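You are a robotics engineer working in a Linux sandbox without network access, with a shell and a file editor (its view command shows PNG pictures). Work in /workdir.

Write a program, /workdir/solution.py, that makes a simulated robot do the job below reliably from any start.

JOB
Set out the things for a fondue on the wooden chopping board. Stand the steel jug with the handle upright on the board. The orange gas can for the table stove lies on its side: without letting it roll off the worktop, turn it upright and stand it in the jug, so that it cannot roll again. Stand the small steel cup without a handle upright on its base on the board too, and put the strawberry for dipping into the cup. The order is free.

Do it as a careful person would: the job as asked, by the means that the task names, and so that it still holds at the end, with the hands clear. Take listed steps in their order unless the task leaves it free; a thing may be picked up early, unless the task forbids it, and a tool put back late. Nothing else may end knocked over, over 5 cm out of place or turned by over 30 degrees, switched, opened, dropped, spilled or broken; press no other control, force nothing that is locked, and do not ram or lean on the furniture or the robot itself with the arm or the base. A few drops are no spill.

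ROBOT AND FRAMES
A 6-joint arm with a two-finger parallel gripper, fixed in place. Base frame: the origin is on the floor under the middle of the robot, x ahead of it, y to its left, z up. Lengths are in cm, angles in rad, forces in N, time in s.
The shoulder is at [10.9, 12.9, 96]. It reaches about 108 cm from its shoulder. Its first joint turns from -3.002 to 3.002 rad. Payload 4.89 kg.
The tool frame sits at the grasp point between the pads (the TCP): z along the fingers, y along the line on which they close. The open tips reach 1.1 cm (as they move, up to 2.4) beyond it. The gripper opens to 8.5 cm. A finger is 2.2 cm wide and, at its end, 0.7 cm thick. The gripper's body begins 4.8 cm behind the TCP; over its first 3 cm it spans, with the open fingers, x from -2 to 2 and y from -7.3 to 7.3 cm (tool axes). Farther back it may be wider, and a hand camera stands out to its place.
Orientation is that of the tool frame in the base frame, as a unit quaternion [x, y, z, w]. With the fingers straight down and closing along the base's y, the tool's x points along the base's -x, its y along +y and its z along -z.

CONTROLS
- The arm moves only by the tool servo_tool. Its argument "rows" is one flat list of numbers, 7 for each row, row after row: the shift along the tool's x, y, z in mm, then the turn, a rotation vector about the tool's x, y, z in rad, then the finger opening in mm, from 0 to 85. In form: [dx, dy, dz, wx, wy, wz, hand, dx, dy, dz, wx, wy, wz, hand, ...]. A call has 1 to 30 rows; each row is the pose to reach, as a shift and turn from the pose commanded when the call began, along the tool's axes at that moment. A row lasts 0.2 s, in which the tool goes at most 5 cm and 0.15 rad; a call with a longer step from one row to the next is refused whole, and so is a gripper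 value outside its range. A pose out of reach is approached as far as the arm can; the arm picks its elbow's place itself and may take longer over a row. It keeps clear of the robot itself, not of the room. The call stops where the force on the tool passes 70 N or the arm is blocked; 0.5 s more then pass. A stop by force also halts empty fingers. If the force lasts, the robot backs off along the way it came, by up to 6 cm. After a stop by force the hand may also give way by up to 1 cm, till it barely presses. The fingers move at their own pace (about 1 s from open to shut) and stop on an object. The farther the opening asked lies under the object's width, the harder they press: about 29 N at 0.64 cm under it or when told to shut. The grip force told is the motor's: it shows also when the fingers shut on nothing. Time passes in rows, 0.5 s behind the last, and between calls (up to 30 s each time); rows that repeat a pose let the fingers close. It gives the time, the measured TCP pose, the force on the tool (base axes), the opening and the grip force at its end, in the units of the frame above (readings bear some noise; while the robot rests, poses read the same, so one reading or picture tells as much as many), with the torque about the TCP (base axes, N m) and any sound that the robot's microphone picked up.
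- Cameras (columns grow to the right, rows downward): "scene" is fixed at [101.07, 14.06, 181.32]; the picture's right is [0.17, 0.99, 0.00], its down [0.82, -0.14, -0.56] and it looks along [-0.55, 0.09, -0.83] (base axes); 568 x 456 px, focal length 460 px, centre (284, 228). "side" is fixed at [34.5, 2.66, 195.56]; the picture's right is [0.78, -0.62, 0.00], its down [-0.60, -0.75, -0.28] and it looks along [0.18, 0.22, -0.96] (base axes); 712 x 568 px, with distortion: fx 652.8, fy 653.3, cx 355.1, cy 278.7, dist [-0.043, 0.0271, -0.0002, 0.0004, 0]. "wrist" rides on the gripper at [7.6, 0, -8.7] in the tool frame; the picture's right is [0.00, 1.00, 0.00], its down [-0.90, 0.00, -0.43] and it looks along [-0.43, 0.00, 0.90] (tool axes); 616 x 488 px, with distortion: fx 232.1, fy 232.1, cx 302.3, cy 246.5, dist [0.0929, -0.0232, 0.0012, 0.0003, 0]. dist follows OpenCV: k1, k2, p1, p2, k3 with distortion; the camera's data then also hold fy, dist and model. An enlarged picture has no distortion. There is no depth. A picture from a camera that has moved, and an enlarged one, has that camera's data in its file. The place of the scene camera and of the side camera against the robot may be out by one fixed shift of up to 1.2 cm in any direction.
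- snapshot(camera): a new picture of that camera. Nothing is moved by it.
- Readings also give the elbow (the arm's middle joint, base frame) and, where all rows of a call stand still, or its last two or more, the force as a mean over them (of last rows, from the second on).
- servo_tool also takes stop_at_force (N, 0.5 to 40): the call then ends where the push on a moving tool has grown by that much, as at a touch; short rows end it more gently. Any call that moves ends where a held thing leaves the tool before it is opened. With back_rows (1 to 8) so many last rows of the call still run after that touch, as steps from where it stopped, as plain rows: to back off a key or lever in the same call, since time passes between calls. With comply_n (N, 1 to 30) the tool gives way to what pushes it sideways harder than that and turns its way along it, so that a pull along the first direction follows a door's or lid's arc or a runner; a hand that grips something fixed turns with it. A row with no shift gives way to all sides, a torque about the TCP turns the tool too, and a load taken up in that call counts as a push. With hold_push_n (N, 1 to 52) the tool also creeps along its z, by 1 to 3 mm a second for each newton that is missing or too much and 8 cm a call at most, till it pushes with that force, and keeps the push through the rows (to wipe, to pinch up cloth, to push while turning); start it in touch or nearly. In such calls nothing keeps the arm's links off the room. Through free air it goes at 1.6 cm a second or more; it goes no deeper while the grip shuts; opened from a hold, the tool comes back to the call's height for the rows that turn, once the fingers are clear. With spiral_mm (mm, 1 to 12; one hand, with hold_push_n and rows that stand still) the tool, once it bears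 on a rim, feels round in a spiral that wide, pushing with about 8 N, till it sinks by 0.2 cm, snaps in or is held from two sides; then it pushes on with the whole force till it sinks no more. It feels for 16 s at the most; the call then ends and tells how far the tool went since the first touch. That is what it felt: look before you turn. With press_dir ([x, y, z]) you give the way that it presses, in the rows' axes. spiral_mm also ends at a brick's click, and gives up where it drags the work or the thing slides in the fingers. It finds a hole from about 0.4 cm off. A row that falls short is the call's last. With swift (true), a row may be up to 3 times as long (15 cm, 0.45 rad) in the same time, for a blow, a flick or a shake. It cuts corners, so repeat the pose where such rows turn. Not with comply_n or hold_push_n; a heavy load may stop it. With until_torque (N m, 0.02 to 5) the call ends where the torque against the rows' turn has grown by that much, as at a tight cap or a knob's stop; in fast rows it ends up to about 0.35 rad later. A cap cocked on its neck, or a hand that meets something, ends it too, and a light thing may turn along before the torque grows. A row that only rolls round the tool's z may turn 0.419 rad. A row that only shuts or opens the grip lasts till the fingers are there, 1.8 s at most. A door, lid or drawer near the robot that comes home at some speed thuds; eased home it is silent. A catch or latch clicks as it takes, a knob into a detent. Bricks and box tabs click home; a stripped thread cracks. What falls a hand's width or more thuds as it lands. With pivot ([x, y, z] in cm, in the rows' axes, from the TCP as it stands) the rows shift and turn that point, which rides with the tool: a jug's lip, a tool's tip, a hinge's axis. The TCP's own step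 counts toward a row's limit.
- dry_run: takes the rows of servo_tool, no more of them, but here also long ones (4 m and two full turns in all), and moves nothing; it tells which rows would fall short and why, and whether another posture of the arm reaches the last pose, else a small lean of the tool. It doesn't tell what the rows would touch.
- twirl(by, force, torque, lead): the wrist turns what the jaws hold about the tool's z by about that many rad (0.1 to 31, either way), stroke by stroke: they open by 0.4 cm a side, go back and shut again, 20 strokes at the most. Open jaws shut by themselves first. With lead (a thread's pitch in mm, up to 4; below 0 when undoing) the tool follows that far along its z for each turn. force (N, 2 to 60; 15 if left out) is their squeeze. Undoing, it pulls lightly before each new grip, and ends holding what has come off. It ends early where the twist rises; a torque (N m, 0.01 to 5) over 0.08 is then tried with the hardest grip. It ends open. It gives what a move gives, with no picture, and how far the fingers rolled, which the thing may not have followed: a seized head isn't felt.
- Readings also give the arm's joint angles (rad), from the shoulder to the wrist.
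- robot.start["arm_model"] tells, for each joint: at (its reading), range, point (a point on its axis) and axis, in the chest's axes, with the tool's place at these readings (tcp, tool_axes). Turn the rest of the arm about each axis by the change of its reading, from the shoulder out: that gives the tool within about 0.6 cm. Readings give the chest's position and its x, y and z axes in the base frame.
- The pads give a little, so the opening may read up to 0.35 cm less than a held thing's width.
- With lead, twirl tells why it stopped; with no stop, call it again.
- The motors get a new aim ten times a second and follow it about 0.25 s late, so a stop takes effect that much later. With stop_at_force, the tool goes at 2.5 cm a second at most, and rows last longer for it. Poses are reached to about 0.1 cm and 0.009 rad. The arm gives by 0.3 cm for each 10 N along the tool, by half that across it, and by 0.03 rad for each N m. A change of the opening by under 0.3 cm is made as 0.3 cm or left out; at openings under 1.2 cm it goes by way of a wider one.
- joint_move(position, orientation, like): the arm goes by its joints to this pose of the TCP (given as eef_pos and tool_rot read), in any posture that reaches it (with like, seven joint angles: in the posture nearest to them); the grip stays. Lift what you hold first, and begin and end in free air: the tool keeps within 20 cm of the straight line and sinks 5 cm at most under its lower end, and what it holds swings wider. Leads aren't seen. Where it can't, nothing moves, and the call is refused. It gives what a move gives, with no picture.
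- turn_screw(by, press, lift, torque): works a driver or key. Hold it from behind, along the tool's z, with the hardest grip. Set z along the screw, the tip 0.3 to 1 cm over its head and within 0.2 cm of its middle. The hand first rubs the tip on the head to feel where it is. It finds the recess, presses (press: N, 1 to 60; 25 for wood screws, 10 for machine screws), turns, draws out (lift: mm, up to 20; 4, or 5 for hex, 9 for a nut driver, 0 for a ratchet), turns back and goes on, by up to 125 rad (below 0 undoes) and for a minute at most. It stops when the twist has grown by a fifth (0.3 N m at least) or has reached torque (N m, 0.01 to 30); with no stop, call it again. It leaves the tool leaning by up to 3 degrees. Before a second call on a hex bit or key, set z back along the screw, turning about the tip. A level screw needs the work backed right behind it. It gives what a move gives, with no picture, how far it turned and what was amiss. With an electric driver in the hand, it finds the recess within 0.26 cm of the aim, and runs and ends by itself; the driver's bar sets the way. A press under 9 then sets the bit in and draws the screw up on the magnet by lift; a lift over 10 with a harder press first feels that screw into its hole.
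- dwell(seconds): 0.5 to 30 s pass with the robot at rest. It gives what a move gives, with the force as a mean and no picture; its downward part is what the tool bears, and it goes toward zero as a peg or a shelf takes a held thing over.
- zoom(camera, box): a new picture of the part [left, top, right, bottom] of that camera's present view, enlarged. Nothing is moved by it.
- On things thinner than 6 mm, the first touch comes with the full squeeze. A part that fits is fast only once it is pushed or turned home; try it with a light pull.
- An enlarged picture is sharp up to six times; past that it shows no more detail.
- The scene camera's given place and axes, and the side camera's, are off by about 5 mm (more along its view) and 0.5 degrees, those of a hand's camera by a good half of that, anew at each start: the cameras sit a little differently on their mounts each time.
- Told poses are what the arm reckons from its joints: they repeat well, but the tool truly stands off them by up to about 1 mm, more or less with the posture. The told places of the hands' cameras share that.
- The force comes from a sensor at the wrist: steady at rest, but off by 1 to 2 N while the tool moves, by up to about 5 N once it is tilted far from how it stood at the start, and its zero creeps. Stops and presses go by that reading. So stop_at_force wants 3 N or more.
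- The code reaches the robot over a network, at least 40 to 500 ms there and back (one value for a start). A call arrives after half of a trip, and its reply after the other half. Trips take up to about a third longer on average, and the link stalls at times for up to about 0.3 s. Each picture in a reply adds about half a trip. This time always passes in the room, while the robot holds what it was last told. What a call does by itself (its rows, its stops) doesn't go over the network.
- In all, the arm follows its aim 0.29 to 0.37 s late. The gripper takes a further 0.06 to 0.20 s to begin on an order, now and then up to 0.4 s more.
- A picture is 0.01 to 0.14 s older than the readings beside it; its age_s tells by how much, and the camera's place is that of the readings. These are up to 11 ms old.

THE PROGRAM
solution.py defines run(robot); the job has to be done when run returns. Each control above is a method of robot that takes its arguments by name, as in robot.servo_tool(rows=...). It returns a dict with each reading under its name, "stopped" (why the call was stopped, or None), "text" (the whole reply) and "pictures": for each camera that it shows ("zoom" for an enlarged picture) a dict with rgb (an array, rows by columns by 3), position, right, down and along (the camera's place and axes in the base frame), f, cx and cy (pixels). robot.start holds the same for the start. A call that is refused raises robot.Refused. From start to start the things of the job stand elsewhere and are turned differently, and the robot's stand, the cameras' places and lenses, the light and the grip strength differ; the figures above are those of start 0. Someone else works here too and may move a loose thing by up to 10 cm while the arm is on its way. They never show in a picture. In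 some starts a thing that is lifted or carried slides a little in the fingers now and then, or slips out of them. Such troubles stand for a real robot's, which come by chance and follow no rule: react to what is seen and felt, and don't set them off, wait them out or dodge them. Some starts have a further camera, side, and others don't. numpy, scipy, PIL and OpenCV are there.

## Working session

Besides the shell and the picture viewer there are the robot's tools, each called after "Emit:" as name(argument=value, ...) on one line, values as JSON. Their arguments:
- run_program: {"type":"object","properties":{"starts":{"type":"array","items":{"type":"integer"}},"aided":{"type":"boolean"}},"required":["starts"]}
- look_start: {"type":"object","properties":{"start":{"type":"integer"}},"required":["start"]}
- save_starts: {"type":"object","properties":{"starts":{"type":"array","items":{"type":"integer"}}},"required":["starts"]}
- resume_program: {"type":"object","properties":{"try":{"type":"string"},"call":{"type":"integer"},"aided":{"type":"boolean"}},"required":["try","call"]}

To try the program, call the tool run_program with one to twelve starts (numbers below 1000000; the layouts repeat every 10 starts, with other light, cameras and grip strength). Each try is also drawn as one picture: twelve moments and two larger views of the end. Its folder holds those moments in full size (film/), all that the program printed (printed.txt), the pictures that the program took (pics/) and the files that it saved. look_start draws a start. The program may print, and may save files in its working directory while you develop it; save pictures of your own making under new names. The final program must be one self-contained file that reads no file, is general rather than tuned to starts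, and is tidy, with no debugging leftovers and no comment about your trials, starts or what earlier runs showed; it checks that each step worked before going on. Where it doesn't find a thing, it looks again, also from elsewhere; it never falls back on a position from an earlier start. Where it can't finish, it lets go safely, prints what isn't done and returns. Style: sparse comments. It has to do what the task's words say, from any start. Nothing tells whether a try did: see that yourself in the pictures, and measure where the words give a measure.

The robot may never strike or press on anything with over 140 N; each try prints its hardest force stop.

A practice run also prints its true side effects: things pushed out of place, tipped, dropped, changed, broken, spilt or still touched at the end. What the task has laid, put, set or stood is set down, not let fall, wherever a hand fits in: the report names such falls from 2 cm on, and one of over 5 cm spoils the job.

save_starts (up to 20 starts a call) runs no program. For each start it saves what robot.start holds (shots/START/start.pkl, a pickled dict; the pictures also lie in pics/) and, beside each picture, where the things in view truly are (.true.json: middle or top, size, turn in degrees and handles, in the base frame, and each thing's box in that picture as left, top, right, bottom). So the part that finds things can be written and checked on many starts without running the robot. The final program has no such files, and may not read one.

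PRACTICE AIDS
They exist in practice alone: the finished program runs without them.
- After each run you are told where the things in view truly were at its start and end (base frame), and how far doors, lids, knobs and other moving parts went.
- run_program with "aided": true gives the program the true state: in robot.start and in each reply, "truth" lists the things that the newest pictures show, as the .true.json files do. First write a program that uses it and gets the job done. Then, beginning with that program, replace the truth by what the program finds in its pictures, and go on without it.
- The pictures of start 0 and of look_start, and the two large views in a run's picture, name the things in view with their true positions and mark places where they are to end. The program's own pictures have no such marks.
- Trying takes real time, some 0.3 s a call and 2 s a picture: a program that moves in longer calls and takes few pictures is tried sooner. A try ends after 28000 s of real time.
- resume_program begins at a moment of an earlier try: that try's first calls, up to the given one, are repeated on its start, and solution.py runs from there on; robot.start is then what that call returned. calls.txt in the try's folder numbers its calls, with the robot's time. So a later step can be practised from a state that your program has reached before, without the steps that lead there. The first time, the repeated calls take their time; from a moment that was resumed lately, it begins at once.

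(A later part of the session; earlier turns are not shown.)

```bash
cd /workdir && cat src/c_things.py
```

```text
def facing(points, tangents, outward, eye):
    """Unit vectors across an outline as the eye sees it, pointing outward."""
    across = unit(np.cross(tangents, eye - points))
    return across * np.where((across * outward).sum(-1, keepdims=True) < 0, -1, 1)


def flanks(base, axis, along, radius, slope, eye):
    """The two side outlines of a round body, given its radius and slope at places along the axis."""
    height = (eye - base) @ axis
    toward = eye - base - height * axis
    cosine = (radius + slope * (height - along)) / np.linalg.norm(toward)
    near = np.clip(cosine, -1, 1)[:, None]
    for sign in (-1, 1):
        spokes = near * unit(toward) + sign * np.sqrt(1 - near ** 2) * unit(np.cross(axis, toward))
        yield (base + along[:, None] * axis + radius[:, None] * spokes,
               unit(spokes - slope[:, None] * axis), np.abs(cosine) < 0.98)


def joined(parts):
    return tuple(np.concatenate(part) for part in zip(*parts))


def finger_outline(position, axes, eye):
    """The edges of the wide open pads that stand out against what lies below."""
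    far = [(-1.1, OPEN / 2, z, 0, 0, 1, -1, 0, 0) for z in np.linspace(-2.0, 0.2, 14)]
    end = [(x, OPEN / 2, 1.1, 1, 0, 0, 0, 0, 1) for x in np.linspace(-0.5, 0.5, 10)]
    front = [(0.93, OPEN / 2 + y, 0.99, 0, 1, 0, 0, 0, 1) for y in np.linspace(0.25, 0.55, 6)]
    one = np.array(far + end + front).reshape(-1, 3, 3)
    points, tangents, outward = np.moveaxis(np.vstack([one, one * [1, -1, 1]]) @ axes.T, 1, 0)
    return position + points, facing(position + points, tangents, -outward, eye), np.ones(len(points), bool)


# ---------------------------------------------------------------- things
# As obstacles they are rods (start, axis, length, radius); as loads they are balls.

def post(point, bottom, top, radius):
    return point + bottom * UP, UP, top - bottom, radius


@dataclass
class Board:
    centre: np.ndarray  # of the top face
    angle: float

    def inset(self, points):
        """How far points lie inside the edges, seen from above."""
        offsets = points[..., :3] - self.centre
        return -corner_gap(np.abs(offsets @ heading(self.angle)) - BOARD_LENGTH / 2,
                           np.abs(offsets @ heading(self.angle + np.pi / 2)) - BOARD_WIDTH / 2)

    def outline(self, eye):
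        """The top edges whose side faces are turned away from the eye."""
        sides = np.repeat(np.arange(4), 24)
        outward = heading(self.angle + sides * np.pi / 2)
        along, halves = np.cross(UP, outward), np.array([BOARD_LENGTH, BOARD_WIDTH]) / 2
        points = self.centre + outward * (halves[sides % 2, None] - BOARD_BEVEL) - BOARD_BEVEL * UP
        points = points + along * (halves[1 - sides % 2] * np.tile(np.linspace(-0.92, 0.92, 24), 4))[:, None]
        across = facing(points, along, outward, eye)
        return points + BOARD_BEVEL * across, across, ((eye - points) * outward).sum(1) < 0


@dataclass
class Vessel:
    shape: Shape
    foot: np.ndarray
    votes: np.ndarray = None  # for each way that a handle may point

    @property
    def handle(self):
        return None if self.votes is None else turns(len(self.votes))[self.votes.argmax()]

    @property
    def centre(self):
        return self.foot + UP * self.shape.height / 2

    @property
    def top(self):
        return self.foot[2] + self.shape.height

    def outline(self, eye, beyond=0.0):
        spokes = heading(turns(72))
        points = at_height(self.foot, self.top - RIM_BEAD) + self.shape.rim * spokes
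        across = facing(points, np.cross(UP, spokes), spokes, eye)
        return points + beyond * across, across, np.ones(72, bool)

    def handle_votes(self, view):
        """How clearly edges run outward from the rim, all the way round. Near views count more."""
        area = Map(self.foot, 9, 0.125)
        edges, d = area.blend([view], self.top - HANDLE_DROP, "edges"), area.offsets(9)
        votes = []
        for angle in turns(120):
            local = d * np.exp(-1j * angle)
            bar = (np.abs(local.real - 6.5) < 1.3) & (np.abs(local.imag) < 0.7)
            votes.append(-(edges[bar] * np.exp(-2j * angle)).real.mean())
        return np.array(votes) * min(20 / np.linalg.norm(view.eye - at_height(self.foot, self.top)), 1) ** 3

    def moved(self, foot, turn):
        votes = None if self.votes is None else np.roll(self.votes, round(turn / TAU * len(self.votes)))
        return Vessel(self.shape, foot, votes)

    def shows_red(self, view):
        """Whether the strawberry, or its image in the steel, is seen through the mouth."""
        mouth = at_height(self.foot, self.top)
        values, seen = view.sample("dim_red", mouth + np.linspace(0.5, 3.0, 6)[:, None, None] * heading(turns(24)))
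        return unit(view.eye - mouth)[2] > 0.8 and (values * seen).mean() > 0.03

    def rods(self):
        shape = self.shape
        count = int(np.ceil((shape.rim - shape.foot) / 0.6))
        return [post(self.foot, shape.height * k / count, shape.height * (k + 1) / count,
                     shape.foot + RIM_BEAD + (shape.rim - shape.foot) * (k + 1) / count) for k in range(count)]

    def handle_rods(self):
        if self.handle is None:
            return []
        return [post(self.foot + r * heading(self.handle), 1, self.shape.height - 1, 0.9) for r in (5.6, 6.8, 8.0)]

    def balls(self):
        shape = self.shape
        points = [self.foot + UP * shape.height * k + heading(turns(12)) * (shape.foot * (1 - k) + shape.rim * k)
                  for k in (0, 0.5, 1)]
        if self.handle is not None:
            points.append([self.foot + 8.5 * heading(self.handle) + UP * z for z in (2.0, 6.0, 10.5)])
        return as_balls(np.vstack(points), 0)


@dataclass
class Tipped:
    """A vessel that lies on its side."""
    shape: Shape
    centre: np.ndarray
    axis: np.ndarray  # from its base to its mouth
    roll: float = None  # of the handle, from its left side over the top

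    @property
    def base(self):
        return self.centre - self.axis * self.shape.height / 2

    @property
    def mouth(self):
        return self.centre + self.axis * (self.shape.height / 2 - RIM_BEAD)

    @property
    def foot(self):
        return self.centre - self.shape.girth * UP

    @property
    def left(self):
        return unit(np.cross(UP, self.axis))

    @property
    def strut(self):
        """Where the handle's upper part starts on the axis, and the way that it points."""
        outward = np.cos(self.roll) * self.left + np.sin(self.roll) * np.cross(self.axis, self.left)
        return self.base + (self.shape.height - HANDLE_DROP) * self.axis, outward

    def moved(self, foot, turn):
        return Tipped(self.shape, foot + self.centre - self.foot, turned(self.axis, turn), self.roll)

    def handle_points(self):
        """Points along the handle's grip, from its free end, and then along its strut."""
        if self.roll is None:
            return np.zeros((0, 3))
        root, outward = self.strut
        grip = np.linspace(7.0, 1.2, 10)[:, None]
        return root + np.vstack([(HANDLE_REACH + JUG.taper * (4.2 - grip)) * outward - grip * self.axis,
                                 np.linspace(5.2, 6.8, 6)[:, None] * outward])

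    def outline(self, eye):
        shape, spokes = self.shape, spokes_of(self.axis, 60)
        along, slope = np.linspace(0.1, 0.9, 10) * shape.height, np.full(10, shape.taper)
        parts = list(flanks(self.base, self.axis, along, shape.foot + slope * along, slope, eye))
        for sign, radius in ((-1, shape.foot), (1, shape.rim + RIM_BEAD / 2)):
            points = self.centre + sign * self.axis * shape.height / 2 + radius * spokes
            parts.append((points, facing(points, np.cross(self.axis, spokes), sign * self.axis, eye),
                          (unit(eye - points) * spokes).sum(1) > 0.4))
        points, across, _ = self.rim(eye)
        parts.append((points + RIM_BEAD / 2 * across, across, unit(eye - points) @ self.axis > 0.4))
        return joined(parts if self.roll is None else parts + [self.handle(eye)])

    def handle(self, eye):
        points, outward = self.handle_points(), self.strut[1]
        across = facing(points, np.array([self.axis] * 10 + [outward] * 6), outward + self.axis, eye)
        aside = ((points - self.centre) * unit(np.cross(eye - points, self.axis))).sum(1)
        in_sight = (np.abs(aside) > self.shape.rim + 0.5) | (unit(eye - points) @ outward > 0)
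        return joined([(points + HANDLE_RADIUS * sign * across, sign * across, in_sight) for sign in (-1, 1)])

    def rim(self, eye):
        spokes = spokes_of(self.axis, 60)
        points = self.mouth + self.shape.rim * spokes
        across = facing(points, np.cross(self.axis, spokes), spokes, eye)
        return points, across, unit(eye - points) @ self.axis > 0.15

    def rods(self):
        return [(self.base, self.axis, self.shape.height, self.shape.rim + RIM_BEAD)]

    def handle_rods(self):
        return [(self.handle_points()[0], self.axis, 5.6, HANDLE_RADIUS)]

    def balls(self):
        spokes = spokes_of(self.axis, 12)
        rings = self.base + self.shape.foot * spokes, self.mouth + self.shape.rim * spokes
        return as_balls(np.vstack([*rings, self.handle_points()[::3]]), 0)


@dataclass
class Can:
    base: np.ndarray
    axis: np.ndarray

    @property
    def centre(self):
        return self.base + self.axis * CAN_LENGTH / 2

    @property
    def foot(self):
        return self.base if self.standing else self.centre - CAN_RADIUS * UP

    @property
    def standing(self):
        return self.axis[2] > 0.7

    def moved(self, foot, turn):
        return Can(foot + turned(self.base - self.foot, turn), turned(self.axis, turn))

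    def outline(self, eye, above=-np.inf):
        along = np.concatenate([np.linspace(0.8, 15, 20), np.linspace(15.8, 18.3, 10)])
        radius = np.interp(along, *CAN_PROFILE)
        slope = (np.interp(along + 0.1, *CAN_PROFILE) - np.interp(along - 0.1, *CAN_PROFILE)) / 0.2
        parts = list(flanks(self.base, self.axis, along, radius, slope, eye))
        spokes = spokes_of(self.axis, 36)
        rim = self.base + (CAN_RADIUS - 0.1) * spokes
        parts.append((rim, facing(rim, np.cross(self.axis, spokes), spokes - self.axis, eye),
                      (((eye - rim) * spokes).sum(1) > 0) == ((eye - self.base) @ self.axis > 0)))
        shoulder = self.base + 15.7 * self.axis + (CAN_RADIUS - 0.08) * spokes
        parts.append((shoulder, facing(shoulder, np.cross(self.axis, spokes), spokes, eye),
                      (((eye - shoulder) * spokes).sum(1) < 0) & (unit(eye - shoulder) @ self.axis > 0.85)))
        points, across, used = joined(parts)
        return points, across, used & (points[:, 2] > above)

    def core(self):
        return self.base + np.linspace(2.0, 15.3, 10)[:, None] * self.axis

    def rods(self):
        return [(self.base, self.axis, 16.6, CAN_RADIUS), (self.base, self.axis, CAN_LENGTH, 1.4)]

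    def balls(self):
        rim = self.base + CAN_RADIUS * spokes_of(self.axis, 12)
        return np.vstack([as_balls(self.core()[1:], CAN_RADIUS), as_balls(rim, 0)])


@dataclass
class Berry:
    centre: np.ndarray
    angle: float = 0.0  # of its long axis

    @property
    def foot(self):
        return self.centre - BERRY_RADIUS * UP

    def moved(self, foot, turn):
        return Berry(foot + BERRY_RADIUS * UP, self.angle + turn)

    def askew(self, yaw):
        return abs(np.sin(yaw - self.angle))

    def rods(self):
        return [post(self.centre, -BERRY_RADIUS, BERRY_RADIUS, 1.8)]

    def balls(self):
        return as_balls(self.centre[None], BERRY_RADIUS)


def berry_pixels(view, centre):
    """The red and the green pixels of the fruit that lies at about `centre`."""
    reach = 2.6 * view.focal[0] / np.linalg.norm(centre - view.eye)
    window = np.zeros(view.rgb.shape[:2], np.uint8)
    cv2.circle(window, tuple(int(v) for v in view.project(centre)), int(1.2 * reach), 1, -1)
    fruit = ((view.red + view.green) * window).astype(np.uint8)
    count, labels, stats, _ = cv2.connectedComponentsWithStats(
        cv2.morphologyEx(fruit, cv2.MORPH_CLOSE, np.ones((5, 5), np.uint8)))
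    blob = labels == (1 + stats[1:, cv2.CC_STAT_AREA].argmax() if count > 1 else -1)
    return (np.argwhere(blob * colour)[:, ::-1] for colour in (view.red, view.green))


def measure_berry(view, centre):
    red, green = berry_pixels(view, centre)
    if len(red) < 12 or not view.sample("red", centre + heading(turns(8))[None])[1].all():
        return None
    pixels = np.vstack([red, green])
    middle, size, _ = cv2.minAreaRect(view.on_plane(pixels, centre[2])[:, :2].astype(np.float32))
    if not 2.0 < min(size) < 3.8:
        return None
    centre = at_height(middle, centre[2])
    if len(green) > 0.05 * len(red):
        return Berry(centre, bearing(view.on_plane(green, centre[2] + 0.3).mean(0) - centre))
    rays = view.rays(pixels)
    sight = rays.mean(0)
    longest = np.linalg.svd(rays - sight, full_matrices=False)[2][0]
    return Berry(centre, bearing(longest - sight * longest[2] / sight[2]))


class Scene:
    """What is known of the board, the things of the job and the clutter around them."""

    def __init__(self, board):
        self.board = board
        self.things = dict.fromkeys(("jug", "can", "cup", "berry"))
        self.clutter = []

    @property
    def worktop(self):
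        return self.board.centre[2] - BOARD_THICKNESS

    def level(self, point):
        return self.board.centre[2] if self.board.inset(point) > 0 else self.worktop

    def levels(self, area):
        """The worktop's and the board's height, each with the places where things rest on it."""
        inset = self.board.inset(area.points)
        both = (self.worktop, inset < 0), (self.board.centre[2], inset > 0)
        return [(level, there) for level, there in both if there.any()]

    def find(self, name, views, centre, half):
        known = self.things[name]
        if name == "berry":
            found = self.find_berry(views, Map(centre, half))
        elif name == "can":
            found = self.find_can(views, Map(centre, half + 10, 0.5), known)
        else:
            shape = JUG if name == "jug" else CUP
            upright = partial(self.find_vessel, shape, views, Map(centre, half), known)
            tipped = partial(self.find_tipped, shape, views, Map(centre, half + 5, 0.5), known)
            if len(views) > 1:
                found = upright() or tipped()
            else:
                found = tipped() if isinstance(known, Tipped) else upright()
        return max(found, key=lambda pair: pair[0])[1] if found else None

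    def find_vessel(self, shape, views, area, known):
        found = []
        for level, there in self.levels(area):
            scores = area.rings(views, level + shape.height - RIM_BEAD, shape.rim) * there
            peaks = [area.peak(scores, level)]
            if isinstance(known, Vessel) and abs(known.foot[2] - level) < 1 and apart(peaks[0][1], known.foot) > 1:
                peaks.append(area.peak(np.where(apart(area.points, known.foot) < 1, scores, -1), level))
            for score, foot in peaks:
                grey = 0.0
                if level > self.worktop:
                    foot, grey = fit(lambda p, view: Vessel(shape, p).outline(view.eye, RIM_BEAD),
                                     foot, [0.5, 0.5, 0.1], views, "chill", (0.5, 0.3), 0.15)
                foot, bright = fit(lambda p, view: Vessel(shape, p).outline(view.eye), foot, [0.5, 0.5, 0.1],
                                   views, "shine", (0.3,) if grey > 0.5 else (0.5, 0.3), 0.04)
                support = max(grey, bright)
                if support > 0.3 and score + support > 0.75:
                    found.append((score + support, Vessel(shape, foot)))
        return found

    def find_tipped(self, shape, views, area, known):
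        """Its wall mirrors the ceiling in bright streaks along the axis. It may lean on the board's edge."""
        def lying(p):
            return Tipped(shape, p[:3], sloping(*p[3:5]), p[5] if shape is JUG else None)

        guesses, found = [], []
        for level, there in self.levels(area):
            scores, angles = area.bars(views, level + 1.5 * shape.girth, "edges", shape.height / 2, 0.8 * shape.girth,
                                       18, 0.5)
            for middle, angle in area.peaks(5, 0.1, scores * there, level + shape.girth, angles):
                props = (0, -0.2, 0.2) if -shape.height / 2 < self.board.inset(middle) < 0 else (0,)
                for way, prop, side in product((angle, angle + np.pi), props, (1, -1) if shape is JUG else (1,)):
                    centre = middle + UP * abs(prop) * shape.height / 2
                    drop = centre[2] - self.level(centre + 7 * side * heading(way + np.pi / 2)) - HANDLE_RADIUS
                    roll = np.arctan2(-drop, side * np.sqrt(max(HANDLE_REACH ** 2 - drop ** 2, 1)))
                    spread = [2, 2, 0.6, 0.2, 0.1, 0.15] if prop else [2, 2, 0.08, 0.2, 0.01, 0.03]
                    guesses.append(([*centre, way, shape.taper + RIM_BEAD / shape.height + prop, roll], spread,
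                                    (2.0, 1.2, 0.7, 0.4), -abs(prop) / 4))
        if isinstance(known, Tipped):
            guesses.append(([*known.centre, bearing(known.axis), np.arcsin(known.axis[2]), known.roll or 0],
                            [0.6, 0.6, 0.08, 0.06, 0.01, 0.03], (0.7, 0.4), 0.1))
        for guess, spread, reaches, bonus in guesses:
            p, wall = fit(lambda p, view: lying(p).outline(view.eye), guess, spread, views, "light chill shade", reaches)
            if wall > 0.45:
                parts = [(Tipped.rim, "shine", 0.04)] + [(Tipped.handle, "light chill", 0.1)] * (shape is JUG)
                details = [fit(lambda p, view: part(lying(p), view.eye), p, [0.2, 0.2, 0.1, 0.03, 0.01, 0.01],
                               views, features, (0.4, 0.3), contrast)[1] for part, features, contrast in parts]
                found.append((wall + sum(details) / 3 + bonus, lying(p)))
        return [(score, vessel) for score, vessel in found if score > 0.6]

    def find_can(self, views, area, known):
        found = []
        for level, there in self.levels(area):
            def lying(p):
                axis = sloping(*p[3:])
                return Can(p[:3] - axis * CAN_LENGTH / 2, axis)

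            def standing(p):
                return Can(at_height(p, level + VESSEL_FLOOR / 2), unit([p[2], p[3], 1]))

            scores, angles = area.bars(views, level + CAN_RADIUS, "bright_orange", 8.6, 3.0, 18, 2.0)
            guesses = [(centre + 0.6 * heading(way), way)
                       for centre, angle in area.peaks(3, 0.15, scores * there, level + CAN_RADIUS, angles)
                       for way in (angle, angle + np.pi)]
            if known is not None and not known.standing and abs(known.foot[2] - level) < 1:
                guesses.append((known.centre, bearing(known.axis)))
            for centre, way in guesses:
                p, support = fit(lambda p, view: lying(p).outline(view.eye), [*centre, way, 0],
                                 [1.5, 1.5, 0.15, 0.2, 0.02], views, "redness", (1.4, 0.7, 0.3), 0.12)
                found.append((support, lying(p)))
            for centre, in area.peaks(2, 0.2, area.discs(views, level + 15, "bright_orange", 2.8, 1.5) * there, level):
                p, support = fit(lambda p, view: standing(p).outline(view.eye, level + JUG.height),
                                 [*centre[:2], 0, 0], [1.5, 1.5, 0.02, 0.02], views, "redness", (1.4, 0.7, 0.3), 0.12)
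                found.append((support, standing(p)))
        return [(support + 0.1 * (known is not None and np.linalg.norm(can.base - known.base) < 1), can)
                for support, can in found if support > 0.55]

    def find_berry(self, views, area):
        found, cup = [], self.things["cup"]
        if isinstance(cup, Vessel) and any(cup.shows_red(view) for view in views):
            found.append((1.0, Berry(cup.foot + (VESSEL_FLOOR + BERRY_RADIUS) * UP)))
        for level, there in self.levels(area):
            z = level + BERRY_RADIUS
            score, centre = area.peak(area.discs(views, z, "red", 1.3) * there, z)
            for view in sorted(views, key=lambda v: np.linalg.norm(v.eye - centre)) if score > 0.35 else ():
                berry = measure_berry(view, centre)
                if berry is not None:
                    found.append((score, berry))
                    break
        return found

    def find_clutter(self, views, centre, half):
        area, level = Map(centre, half), self.worktop
        self.clutter = []
        score, foot = area.peak(area.rings(views, level + BOWL.height - 0.1, BOWL.rim), level)
        if score > 0.25:
            self.clutter += Vessel(BOWL, foot).rods()
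        score, foot = area.peak(area.discs(views, level + 11.8, "wood", 6.0), level)
        if score > 0.45:
            self.clutter.append(post(foot, 0, 12, 6.3))
        oil = area.discs(views, level + 22.5, "yellow", 1.5) * (area.discs(views, level + 16, "amber", 2.0) > 0.2)
        for scores, height in ((oil, 23), (area.discs(views, level + 18.3, "red", 1.5), 20)):
            score, foot = area.peak(scores, level)
            if score > 0.3:
                self.clutter += [post(foot, 0, height - 5, 3.3), post(foot, height - 5, height, 2.2)]

    def gaps(self, balls, skip=()):
        """The room left around each set of balls. Height above board and worktop counts extra."""
        rods = list(self.clutter)
        for name, thing in self.things.items():
            if thing is not None:
                rods += [] if name in skip else thing.rods()
                rods += thing.handle_rods() if name == "jug" else []
        z, radius = balls[..., 2], balls[..., 3]
        gaps = np.minimum(1.6 * (z - radius - self.worktop),
                          corner_gap(-self.board.inset(balls) - radius, 1.6 * (z - radius - self.board.centre[2])))
        for start, axis, length, girth in rods:
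            offsets = balls[..., :3] - start
            along = offsets @ axis
            aside = np.sqrt(np.abs(np.einsum("...i,...i", offsets, offsets) - along ** 2))
            gaps = np.minimum(gaps, corner_gap(aside - girth, np.maximum(along - length, -along)) - radius)
        return gaps.min(-1)


def find_board(views, around):
    area = Map(around, 50, 1.0)
    peaks = []
    for z in around[2] + np.arange(-15, 16, 3):
        scores, angles = area.bars(views, z, "wood", BOARD_LENGTH / 2, BOARD_WIDTH / 2, 24)
        peaks.append(area.peak(scores, z, angles))
    _, centre, angle = max(peaks, key=lambda peak: peak[0])
    p, support = fit(lambda p, view: Board(p[:3], p[3]).outline(view.eye),
                     [*centre, angle], [3, 3, 4, 0.1], views, "warmth", (3, 1.5, 0.7, 0.4))
    return Board(p[:3], p[3]) if support > 0.6 else None
```

```bash
cd /workdir && cat src/d_arm.py
```

```text
# ---------------------------------------------------------------- the arm

class Arm:
    def __init__(self, robot):
        self.robot = robot
        self.read(robot.start)
        self.grip = OPEN
        self.mount = np.zeros(6)
        model = robot.start["arm_model"]
        points, axes = np.array(model["point"], float), np.array(model["axis"], float)
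        self.base = points[0] + robot.start["chest position"]
        self.upper, self.fore = (np.linalg.norm(np.cross(points[b] - points[a], axes[1])) for a, b in ((1, 3), (3, 4)))
        self.offset = (points[5] - points[0]) @ axes[1]
        self.link = (points[6] - points[5]) @ unit(np.cross(axes[6], axes[1]))
        self.hand = (np.array(model["tcp"]) - points[5]) @ axes[6]

    def read(self, reading):
        self.reading = reading
        self.position = np.array(reading["eef_pos"], float)
        self.axes = Rotation.from_quat(reading["tool_rot"]).as_matrix()
        self.opening = reading["opening"]

    @property
    def pose(self):
        yaw = bearing(self.axes[:, 1]) - np.pi / 2
        return self.posed(self.position, yaw, np.arctan2(self.axes[:, 2] @ heading(yaw), -self.axes[2, 2]))

    def azimuth(self, point):
        return bearing(point[:3] - self.base)

    def posed(self, position, yaw, tilt=0.0):
        """A pose whose yaw is counted so that no move winds the wrist through its stop."""
        neutral = self.azimuth(position) - np.arcsin(min(self.offset / apart(position, self.base), 1))
        return np.array([*position, neutral + wrap(yaw - neutral), tilt])

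    def posture(self, poses):
        """How much reach is to spare at each pose, in cm, and balls that fill the arm there."""
        axes = tool_axes(poses[:, 3], poses[:, 4])
        wrist = poses[:, :3] - self.hand * axes[..., 2] - self.base
        radius = np.hypot(wrist[:, 0], wrist[:, 1])
        side = heading(bearing(wrist) - np.arcsin(np.minimum(self.offset / radius, 1)) + np.pi / 2)
        link = np.cross(axes[..., 2], side)
        end = wrist - self.link * unit(link) - self.offset * side
        span = np.linalg.norm(end, axis=1, keepdims=True)
        roll = np.arctan2((side * axes[..., 0]).sum(1), (side * axes[..., 1]).sum(1))
        along = (span ** 2 + self.upper ** 2 - self.fore ** 2) / (2 * span)
        elbow = (along * end + np.sqrt(np.maximum(self.upper ** 2 - along ** 2, 0)) * np.cross(end, side)) / span
        swing = (side * axes[..., 2]).sum(1)
        stretch = span[:, 0] - 24, self.upper + self.fore - 0.8 - span[:, 0], radius - self.offset - 8
        wrist_stops = 20 * (2.75 - np.abs(roll)), 25 * (swing + 0.8), 25 * (0.92 - swing)
        mast = np.maximum(elbow[:, 0] - 6, elbow[:, 1] + 8)
        slim = [wrist + k * axes[..., 2] for k in (-2, 2, 6)]
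        thick = [end + self.offset * side * k for k in (0.5, 1)]
        thick += [elbow + (end - elbow) * k for k in np.linspace(0, 1, 6)]
        thick += [elbow * k + self.offset * side for k in (0.6, 0.8, 1.0)]
        balls = [as_balls(self.base + point, girth) for points, girth in ((slim, 4.4), (thick, 5.5)) for point in points]
        return np.min([*stretch, *wrist_stops, mast], 0), np.stack(balls, 1)

    def raised(self, pose, height):
        """The pose lifted towards a height, as far as the arm reaches."""
        ladder = np.array([shifted(pose, UP * rise) for rise in np.linspace(0, max(height - pose[2], 0), 20)])
        able = np.append(self.posture(ladder)[0] > 0.5, False)
        return ladder[np.argmax(able[:-1] & ~able[1:])]

    def servo(self, poses, **options):
        shifts = (poses[:, :3] - self.position) @ self.axes * 10
        twists = Rotation.from_matrix(self.axes.T @ tool_axes(poses[:, 3], poses[:, 4])).as_rotvec()
        rows = np.column_stack([shifts, twists, [self.grip * 10] * len(poses)])
        self.read(self.robot.servo_tool(rows=np.vstack([rows, rows[-1]]).ravel().tolist(), **options))
        return self.reading["stopped"]

    def move(self, *poses, step=4.0, touch=None):
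        """Goes through the poses. Gives "touch" or "slip" if that ended the move early."""
        options = {} if touch is None else {"stop_at_force": touch}
        path = spaced([self.pose, *poses], step)
        parts = [path[first:first + 24] for first in range(0, len(path), 24)]
        for part in parts + [path[-1:]]:
            if part is not parts[0] and len(part) == 1 and self.is_at(part[0], 0.15, 0.02):
                continue
            if np.linalg.norm(part[0, :3] - self.position) > 4.8 or np.abs(part[0] - self.pose)[3:].max() > 0.14:
                break
            stopped = self.servo(part, **options)
            if stopped and "held thing" in stopped:
                return "slip"
            if stopped and touch is not None:
                return "touch"
            if stopped:
                raise Setback(stopped)
        if not self.is_at(path[-1], 0.5):
            raise Setback("the arm fell short of a pose")
        return None

    def is_at(self, pose, distance, angle=0.05):
        error = self.pose - pose
        return np.linalg.norm(error[:3]) < distance and np.abs(error[3:]).max() < angle

    def set_grip(self, opening, rows=2):
        self.grip = opening
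        self.read(self.robot.servo_tool(rows=[0, 0, 0, 0, 0, 0, float(opening) * 10] * rows))

    def squeeze(self):
        forces = [self.robot.dwell(seconds=0.5)["gripper_force"] for _ in range(3)]
        return np.mean(forces + [self.reading["gripper_force"]])

    def look(self, held=None):
        """A picture from the hand. The fingers block its view, as do `held` balls in the tool frame."""
        balls = finger_balls(self.opening) if held is None else np.vstack([finger_balls(self.opening), held])
        picture = self.robot.snapshot(camera="wrist")["pictures"]["wrist"]
        return View(picture, placed(balls, self.position, self.axes)).remount(self.mount)

    def unmasked(self, view):
        return View(view.picture).remount(self.mount)

    def look_closely(self, view, point, half):
        column, row = view.project(point)
        reach = half * view.focal[0] / np.linalg.norm(point - view.eye)
        box = np.clip([column - reach, row - reach, column + reach, row + reach], 0, view.rgb.shape[1::-1] * 2)
        picture = self.robot.zoom(camera="wrist", box=[int(v) for v in box])["pictures"]["zoom"]
        return View(picture).remount(self.mount)
```

```bash
cd /workdir && sed -n 1,380p src/e_job.py
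```

```text
# ---------------------------------------------------------------- the job

@dataclass
class Grasp:
    pose: np.ndarray
    opening: float
    widths: tuple  # the least and the most that the fingers read when they hold the thing
    depth: float  # how far back along `way` the fingers are level with the thing's top
    way: np.ndarray
    final: bool = True  # or else only good for laying the thing where it can be gripped better
    push: np.ndarray = None  # if given, the fingers do not close but shove the thing this far

    @property
    def hover(self):
        return shifted(self.pose, self.way * (self.depth + LOW_HOVER))

    @property
    def path(self):
        return [self.hover, self.pose] + ([] if self.push is None else [shifted(self.pose, self.push)])


@dataclass
class Load:
    name: str
    thing: object  # as it was when taken
    grasp: Grasp
    balls: np.ndarray  # in the tool frame
    way_out: list


class Job:
    STEPS = {"jug": "the jug is not on the board", "can": "the gas can is not standing in the jug",
             "cup": "the cup is not on the board", "berry": "the strawberry is not in the cup"}
    HOLDERS = {"can": "jug", "berry": "cup"}

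    def __init__(self, robot):
        self.robot = robot
        self.arm = Arm(robot)
        self.scene = None
        self.load = None
        self.blocked = []  # grasp poses on the way to which the fingers met something
        self.redo = set()  # things that have to be set down again, even if they seem to be in place
        self.surveys = 0
        self.calibrated = False
        self.random = np.random.default_rng(0)

    # ---- planning

    def loaded_hand(self):
        hand = hand_balls(max(self.arm.opening, self.arm.grip))
        return hand if self.load is None else np.vstack([hand, self.load.balls])

    def rate(self, options, hand, skip=(), spare=0.35):
        """Of options (cost, poses, result), the best whose path is in reach and clear, with its full cost."""
        lowest, choice = np.inf, None
        for cost, poses, result in sorted(options, key=lambda option: option[0]):
            if cost >= lowest:
                break
            path = np.vstack([poses[0], spaced(poses, 2.0, 0.2)])
            reach, links = self.arm.posture(path)
            if reach.min() < min(spare, reach[0] - 0.2 if self.arm.is_at(path[0], 0.5) else spare):
                continue
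            balls = placed(hand, path[:, :3], tool_axes(path[:, 3], path[:, 4]))
            gaps = self.scene.gaps(np.concatenate([balls, links], 1), skip)
            cost += 3 * (np.maximum(1 - gaps / MARGIN, 0) ** 2).sum() + 20 * max(0.6 - gaps[1:].min(), 0)
            cost += 8 * max(spare + 0.5 - reach[1:].min(), 0)
            if cost < lowest and gaps[1:].min() > min(0.1, gaps[0] - 0.1):
                lowest, choice = cost, result
        return lowest, choice

    def cheapest(self, options, hand=None, skip=(), spare=0.35):
        _, choice = self.rate(options, self.loaded_hand() if hand is None else hand, skip, spare)
        if choice is None:
            raise Setback("no clear way for the hand")
        return choice

    def route(self, goal):
        """Up, across and down if that will do, or else by way of some other pose."""
        start = self.arm.pose
        sideways = heading(bearing(goal - start) + np.pi / 2)
        detours = (0, -8, 8, -16, 16) if apart(start, goal) > 6 else (0,)
        ways = []
        for height in np.arange(min(start[2], goal[2]), max(start[2], self.scene.worktop + 44) + 1, 1.5):
            first, last = self.arm.raised(start, height), self.arm.raised(goal, height)
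            for detour in detours:
                via = self.arm.raised(shifted((first + last) / 2, detour * sideways), height)
                ways.append((0, np.array([start, first, via, last, goal])))
        for _ in range(150):
            via = start + self.random.random(5) * (goal - start) + self.random.normal(0, [9, 9, 0, 0, 0.2])
            via[2] = max(start[2], goal[2]) + self.random.uniform(0, 12)
            ways.append((20, np.array([start, via, shifted(goal, UP * (via[2] - goal[2])), goal])))
        options = []
        for cost, poses in ways:
            cost += 0.05 * np.linalg.norm(np.diff(poses[:, :3], axis=0), axis=1).sum()
            options.append((cost + (0.02 if self.load is None else 0.25) * poses[:, 2].max(), poses, poses[1:]))
        return self.cheapest(options, spare=0.0)

    def travel(self, goal):
        for _ in range(4):
            slipped = self.arm.move(*self.route(goal), step=4.0 if self.load is None else 1.5)
            if self.load is not None:
                self.check_hold()
            if not slipped:
                return
        raise Setback("the load keeps slipping")

    def upright(self, foot, up, spot, yaw):
        """The pose at which a load stands on a spot, given its foot and its up in the tool frame."""
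        tilt = np.arctan2(-up[0], -up[2])
        return self.arm.posed(spot - tool_axes(yaw, tilt) @ foot, yaw, tilt)

    def turn_cost(self, pose):
        return 0.4 * abs(pose[3] - self.arm.azimuth(pose)) + 0.4 * abs(pose[3] - self.arm.pose[3])

    # ---- looking

    def overview(self, azimuth, radius, height, tilt=0.0):
        """A picture from high above everything."""
        goal = self.arm.posed(at_height(self.arm.base + radius * heading(azimuth), height - 12), azimuth, tilt)
        goal = self.arm.raised(goal, height)
        if self.scene is None:
            self.arm.move(self.arm.raised(self.arm.pose, height), goal)
        else:
            self.travel(goal)
        return self.arm.look()

    def set_up(self):
        """Finds the board and all else, then calibrates the hand camera over the board."""
        arm, pictures = self.arm, self.robot.start["pictures"]
        area, height = Map(arm.base, 90, 1.5), arm.base[2] - 3
        scores, _ = area.bars([View(pictures["scene"]), View(pictures["wrist"])], height, "wood",
                              BOARD_LENGTH / 2, BOARD_WIDTH / 2, 18)
        _, rough = area.peak(scores, height)
        for swing in (0, -0.5, 0.5, -1.0, -1.5):
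            view = self.overview(arm.azimuth(rough) + swing, 50, height + 42)
            board = find_board([view], at_height(view.eye, height))
            if board is not None:
                break
        else:
            raise Setback("the board was not found")
        self.scene = Scene(board)
        views = self.survey()
        self.calibrate(views)
        self.take_stock(views)

    def calibrate(self, views):
        arm, board = self.arm, self.scene.board
        poses = [arm.posed(board.centre + 8 * UP - 7 * heading(yaw), yaw) for yaw in turns(16)]
        self.travel(self.cheapest([(self.turn_cost(pose), [shifted(pose, 20 * UP), pose], pose) for pose in poses]))
        fingers = arm.unmasked(arm.look())

        def outline(p, view):
            if view is fingers:
                points, across, used = finger_outline(arm.position, arm.axes, view.eye)
            else:
                points, across, used = Board(p[:3], p[3]).outline(view.eye)
            return view.as_seen(points, p[4:]), across, used

        spread = [2, 2, 2, 0.1, 0.8, 0.8, 0.8, 0.01, 0.01, 0.01]
        p, support = fit(outline, [*board.centre, board.angle, *np.zeros(6)], spread, views + [fingers], "warmth",
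                         (1.0, 0.7, 0.4, 0.25))
        if support < 0.6:
            raise Setback("the hand camera could not be calibrated")
        self.scene.board, arm.mount, self.calibrated = Board(p[:3], p[3]), p[4:], True
        for view in views:
            view.remount(arm.mount)

    def survey(self):
        """Pictures of the worktop from the board round to straight ahead, and wider if need be."""
        board, shift = self.scene.board, (0, 1, -1)[self.surveys % 3]
        self.surveys += 1
        side = self.arm.azimuth(board.centre)
        fan = np.linspace(side, side - np.copysign(max(abs(side), 0.8), side), 3) + np.copysign(0.1, side) + 0.1 * shift
        height, views = board.centre[2] + 42, []
        for stops in ([(a, 48, 0) for a in fan] + [(a, 68, 0.25) for a in fan[::-1]],
                      [(a, 58, 0.1) for a in np.linspace(2 * fan[0] - fan[1], 2 * fan[2] - fan[1], 6)]):
            views += [self.overview(azimuth, radius + 2 * shift, height, tilt) for azimuth, radius, tilt in stops]
            self.take_stock(views)
            if None not in self.scene.things.values():
                break
        return views

    def take_stock(self, views):
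        middle = np.mean([view.eye for view in views], 0)
        middle += 12 * heading(self.arm.azimuth(middle))
        self.scene.find_clutter(views, middle, 60)
        for name in self.scene.things:
            self.note(name, self.scene.find(name, views, middle, 60), views)

    def note(self, name, thing, views):
        known, self.scene.things[name] = self.scene.things[name], thing
        if name == "jug" and isinstance(thing, Vessel):
            thing.votes = sum((thing.handle_votes(view) for view in views if view.eye[2] > thing.top + 9), np.zeros(120))
            if isinstance(known, Vessel) and known.votes is not None:
                thing.votes += known.votes * (0.8 if apart(known.foot, thing.foot) < 1 else 0.1)

    def sight(self, name, view=None):
        """Finds a thing afresh from where the hand is. Gives how far it lies from where it was."""
        known, view = self.scene.things[name], view or self.arm.look(self.load and self.load.balls)
        found = self.scene.find(name, [view], known.centre, 13)
        if found is None:
            return None
        self.note(name, found, [view])
        return float(np.linalg.norm(found.centre - known.centre))

    def confirm(self, name, view=None):
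        moved = self.sight(name, view)
        if moved is None:
            raise Setback(f"the {name} is out of sight")
        return moved

    def has_shifted(self, name):
        """A last look from between the fingers, from where a lying thing's place along its axis is vague."""
        known = self.scene.things[name]
        found = self.scene.find(name, [self.arm.look()], known.centre, 13) or known
        return apart(found.centre, known.centre) > (1.5 if isinstance(known, (Can, Tipped)) else 0.6)

    def review(self, *names):
        """Looks from above whether things are where they were left."""
        middle = np.mean([self.scene.things[name].centre for name in names], 0)
        view = self.overview(self.arm.azimuth(middle), max(apart(middle, self.arm.base), 48), self.scene.worktop + 34)
        for name in names:
            self.confirm(name, view)

    def is_in_place(self, name):
        things = self.scene.things
        thing = things[name]
        if name not in self.HOLDERS:
            return isinstance(thing, Vessel) and self.scene.board.inset(thing.foot) > thing.shape.rim + 0.5
        holder = things[self.HOLDERS[name]]
        if thing is None or not isinstance(holder, Vessel):
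            return False
        return apart(thing.centre, holder.foot) < holder.shape.rim - 1

    # ---- taking and leaving

    def grasps(self, thing):
        """Ways to grip a thing, each with its cost. The first is the best where there is room."""
        kinds = {Vessel: self.rim_grasps, Tipped: self.tipped_grasps, Can: self.can_grasps, Berry: self.berry_grasps}
        return kinds[type(thing)](thing)

    def shoves(self, name):
        """Pushes along its axis that take a lying thing to where it can be gripped."""
        scene, thing = self.scene, self.scene.things[name]
        if not (isinstance(thing, Tipped) or isinstance(thing, Can) and not thing.standing):
            return
        half, girth = np.linalg.norm(thing.centre - thing.base), thing.centre[2] - thing.foot[2]
        for sign, distance in product((1, -1), (3, 5.5, 8)):
            way = sign * heading(bearing(thing.axis))
            there = thing.moved(thing.foot + distance * way, 0)
            scene.things[name] = None
            free = scene.gaps(there.balls() + [0, 0, 0.5, 0]) > -0.2
            scene.things[name] = there
            cost = self.best_grasp(name, self.grasps(there))[0] if free else np.inf
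            scene.things[name] = thing
            if cost == np.inf or scene.level(there.foot) != scene.level(thing.foot):
                continue
            for turn, behind in zip(turns(4), (2, 4, 2, 4)):
                pose = self.arm.posed(thing.centre - (half + behind) * way + (girth - 1.6) * UP, bearing(way) + turn)
                yield cost + distance + 5 * behind, Grasp(pose, 2.5, None, 4.2, UP, push=(distance + 0.9) * way)

    def shove(self, name, grasp):
        arm, thing = self.arm, self.scene.things[name]
        arm.move(grasp.path[-1], step=0.3, touch=10)
        self.scene.things[name] = thing.moved(thing.foot + at_height(arm.position - grasp.pose[:3], 0), 0)
        back = shifted(arm.pose, -unit(grasp.push))
        arm.move(back, arm.raised(back, grasp.hover[2] + HIGH_HOVER), step=1.0)

    def home_in(self, name):
        """Sinks over a thing, looking and correcting, until the open fingers are around it."""
        arm, near, loyalty = self.arm, False, 0
        arm.grip = OPEN
        for _ in range(12):
            grasp = (self.best_grasp(name, self.grasps(self.scene.things[name]), loyalty)[1]
                     or self.best_grasp(name, self.shoves(name), loyalty)[1])
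            if grasp is None:
                raise Setback(f"no room to grasp the {name}")
            hover = grasp.hover
            if near and arm.is_at(hover, 0.4, 0.15):
                arm.grip = grasp.opening
                arm.move(hover)
                arm.set_grip(grasp.opening)
                blocked = arm.move(grasp.pose, step=0.5, touch=5)
                if blocked or self.has_shifted(name):
                    self.blocked += [grasp.pose] if blocked else []
                    arm.move(hover)
                elif grasp.push is None:
                    return grasp
                else:
                    self.shove(name, grasp)
            else:
                goal = arm.raised(hover, hover[2] + (0 if near else HIGH_HOVER))
                if self.scene.gaps(placed(self.loaded_hand(), goal[:3], tool_axes(*goal[3:]))) < 1:
                    arm.set_grip(min(arm.grip, grasp.opening))
                self.travel(goal)
            if self.confirm(name) < 2:
                near, loyalty = True, loyalty + 4 * near
            else:
                near, loyalty = False, 0
        raise Setback(f"the fingers did not get around the {name}")

    def best_grasp(self, name, grasps, loyalty=0):
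        """Cost and grasp. Those that the hand does not hover over yet cost `loyalty` more."""
        options = {}
        for cost, grasp in grasps:
            cost += self.turn_cost(grasp.pose) + loyalty * (not self.arm.is_at(grasp.hover, 0.6, 0.3))
            cost += 15 * sum(np.linalg.norm(grasp.pose[:4] - pose[:4]) < 1.5 for pose in self.blocked)
            above = self.arm.raised(grasp.hover, grasp.hover[2] + 14)
            cost += 2 * max(grasp.hover[2] + 4 - above[2], 0)
            options.setdefault(grasp.opening, []).append((cost, [above, *grasp.path], grasp))
        rated = [self.rate(group, hand_balls(opening), [name]) for opening, group in options.items()]
        return min(rated, key=lambda pair: pair[0], default=(np.inf, None))

    def take(self, name, grasp):
        arm, thing, in_jug = self.arm, self.scene.things[name], name == "can" and self.is_in_place("can")
        balls = thing.balls()
        balls[:, :3] = (balls[:, :3] - arm.position) @ arm.axes
        self.load, self.scene.things[name] = Load(name, thing, grasp, balls, [grasp.pose]), None
        self.check_hold()
        start, top = arm.pose, arm.raised(arm.pose, arm.position[2] + 5)[2]
        options = []
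        for aside in (0, -1.5, 1.5, -2.5, 2.5):
            clear = shifted(start, aside * arm.axes[:, 1] + 2.6 * UP)
            way = [clear, shifted(clear, UP * max(top - clear[2], 0))]
            options.append((0.3 * abs(aside), [start, *way], way))
        self.load.way_out += [shifted(start, CAN_HOVER * UP)] if in_jug else self.cheapest(options, spare=0.0)
        arm.move(*self.load.way_out[1:], step=1.0)
        self.check_hold()

    def holds(self):
        if self.load.name == "berry":
            view, centre = self.arm.look(), self.arm.position + self.arm.axes @ self.load.balls[0, :3]
            return view.share("red", centre) + view.share("green", centre) > 0.55
        least, most = self.load.grasp.widths
        return least < self.arm.opening < most

    def check_hold(self):
        if not self.holds():
            self.redo |= {self.load.name} - {"berry"}
            raise Setback(f"the {self.load.name} is not in the fingers")

    def lower(self, pose, early):
        """Lowers the load until it rests, which has to be at most `early` above the pose."""
        for _ in range(3):
            outcome = self.arm.move(shifted(pose, -2.5 * UP), step=0.25, touch=4.5)
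            self.check_hold()
            if outcome == "touch" and self.arm.position[2] < pose[2] + 0.8:
                return
        if outcome != "touch" or self.arm.position[2] > pose[2] + early:
            raise Setback(f"the {self.load.name} did not come to rest where it should")

    def let_go(self, way):
        grasp = self.load.grasp
        self.arm.set_grip(grasp.opening)
        self.redo.discard(self.load.name)
        self.load = None
        self.arm.move(shifted(self.arm.pose, way * (grasp.depth + LOW_HOVER)), step=1.0)

    def spots(self):
        """Places on the board, each with its distance from the best one for the load.

        The cup keeps to the end that faces the strawberry, so that neither has to pass the jug.
        """
        board, origin = self.scene.board, self.scene.things["berry"] or self.load.thing
        along, across = heading(board.angle), heading(board.angle + np.pi / 2)
        along *= np.sign((origin.centre - board.centre) @ along)
        across *= np.sign((board.centre - self.arm.base) @ across)
        best = board.centre + (6 * across - 3 * along if self.load.name == "jug" else 12 * along)
        for a, b in product(range(-12, 13, 3), range(-6, 7, 3)):
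            spot = board.centre + a * along + b * across
            above = np.array([self.arm.posed(spot + z * UP, self.arm.azimuth(spot)) for z in (7, 15)])
            yield apart(spot, best) + 60 * (self.arm.posture(above)[0].min() < 2), spot

    def set_on_board(self):
        arm, name, thing, grasp = self.arm, self.load.name, self.load.thing, self.load.grasp
        righting = isinstance(thing, Tipped) and grasp.final
        foot, up = (thing.base, thing.axis) if righting else (thing.foot, UP)
        foot, up = np.array([foot - grasp.pose[:3], up]) @ tool_axes(*grasp.pose[3:])
```

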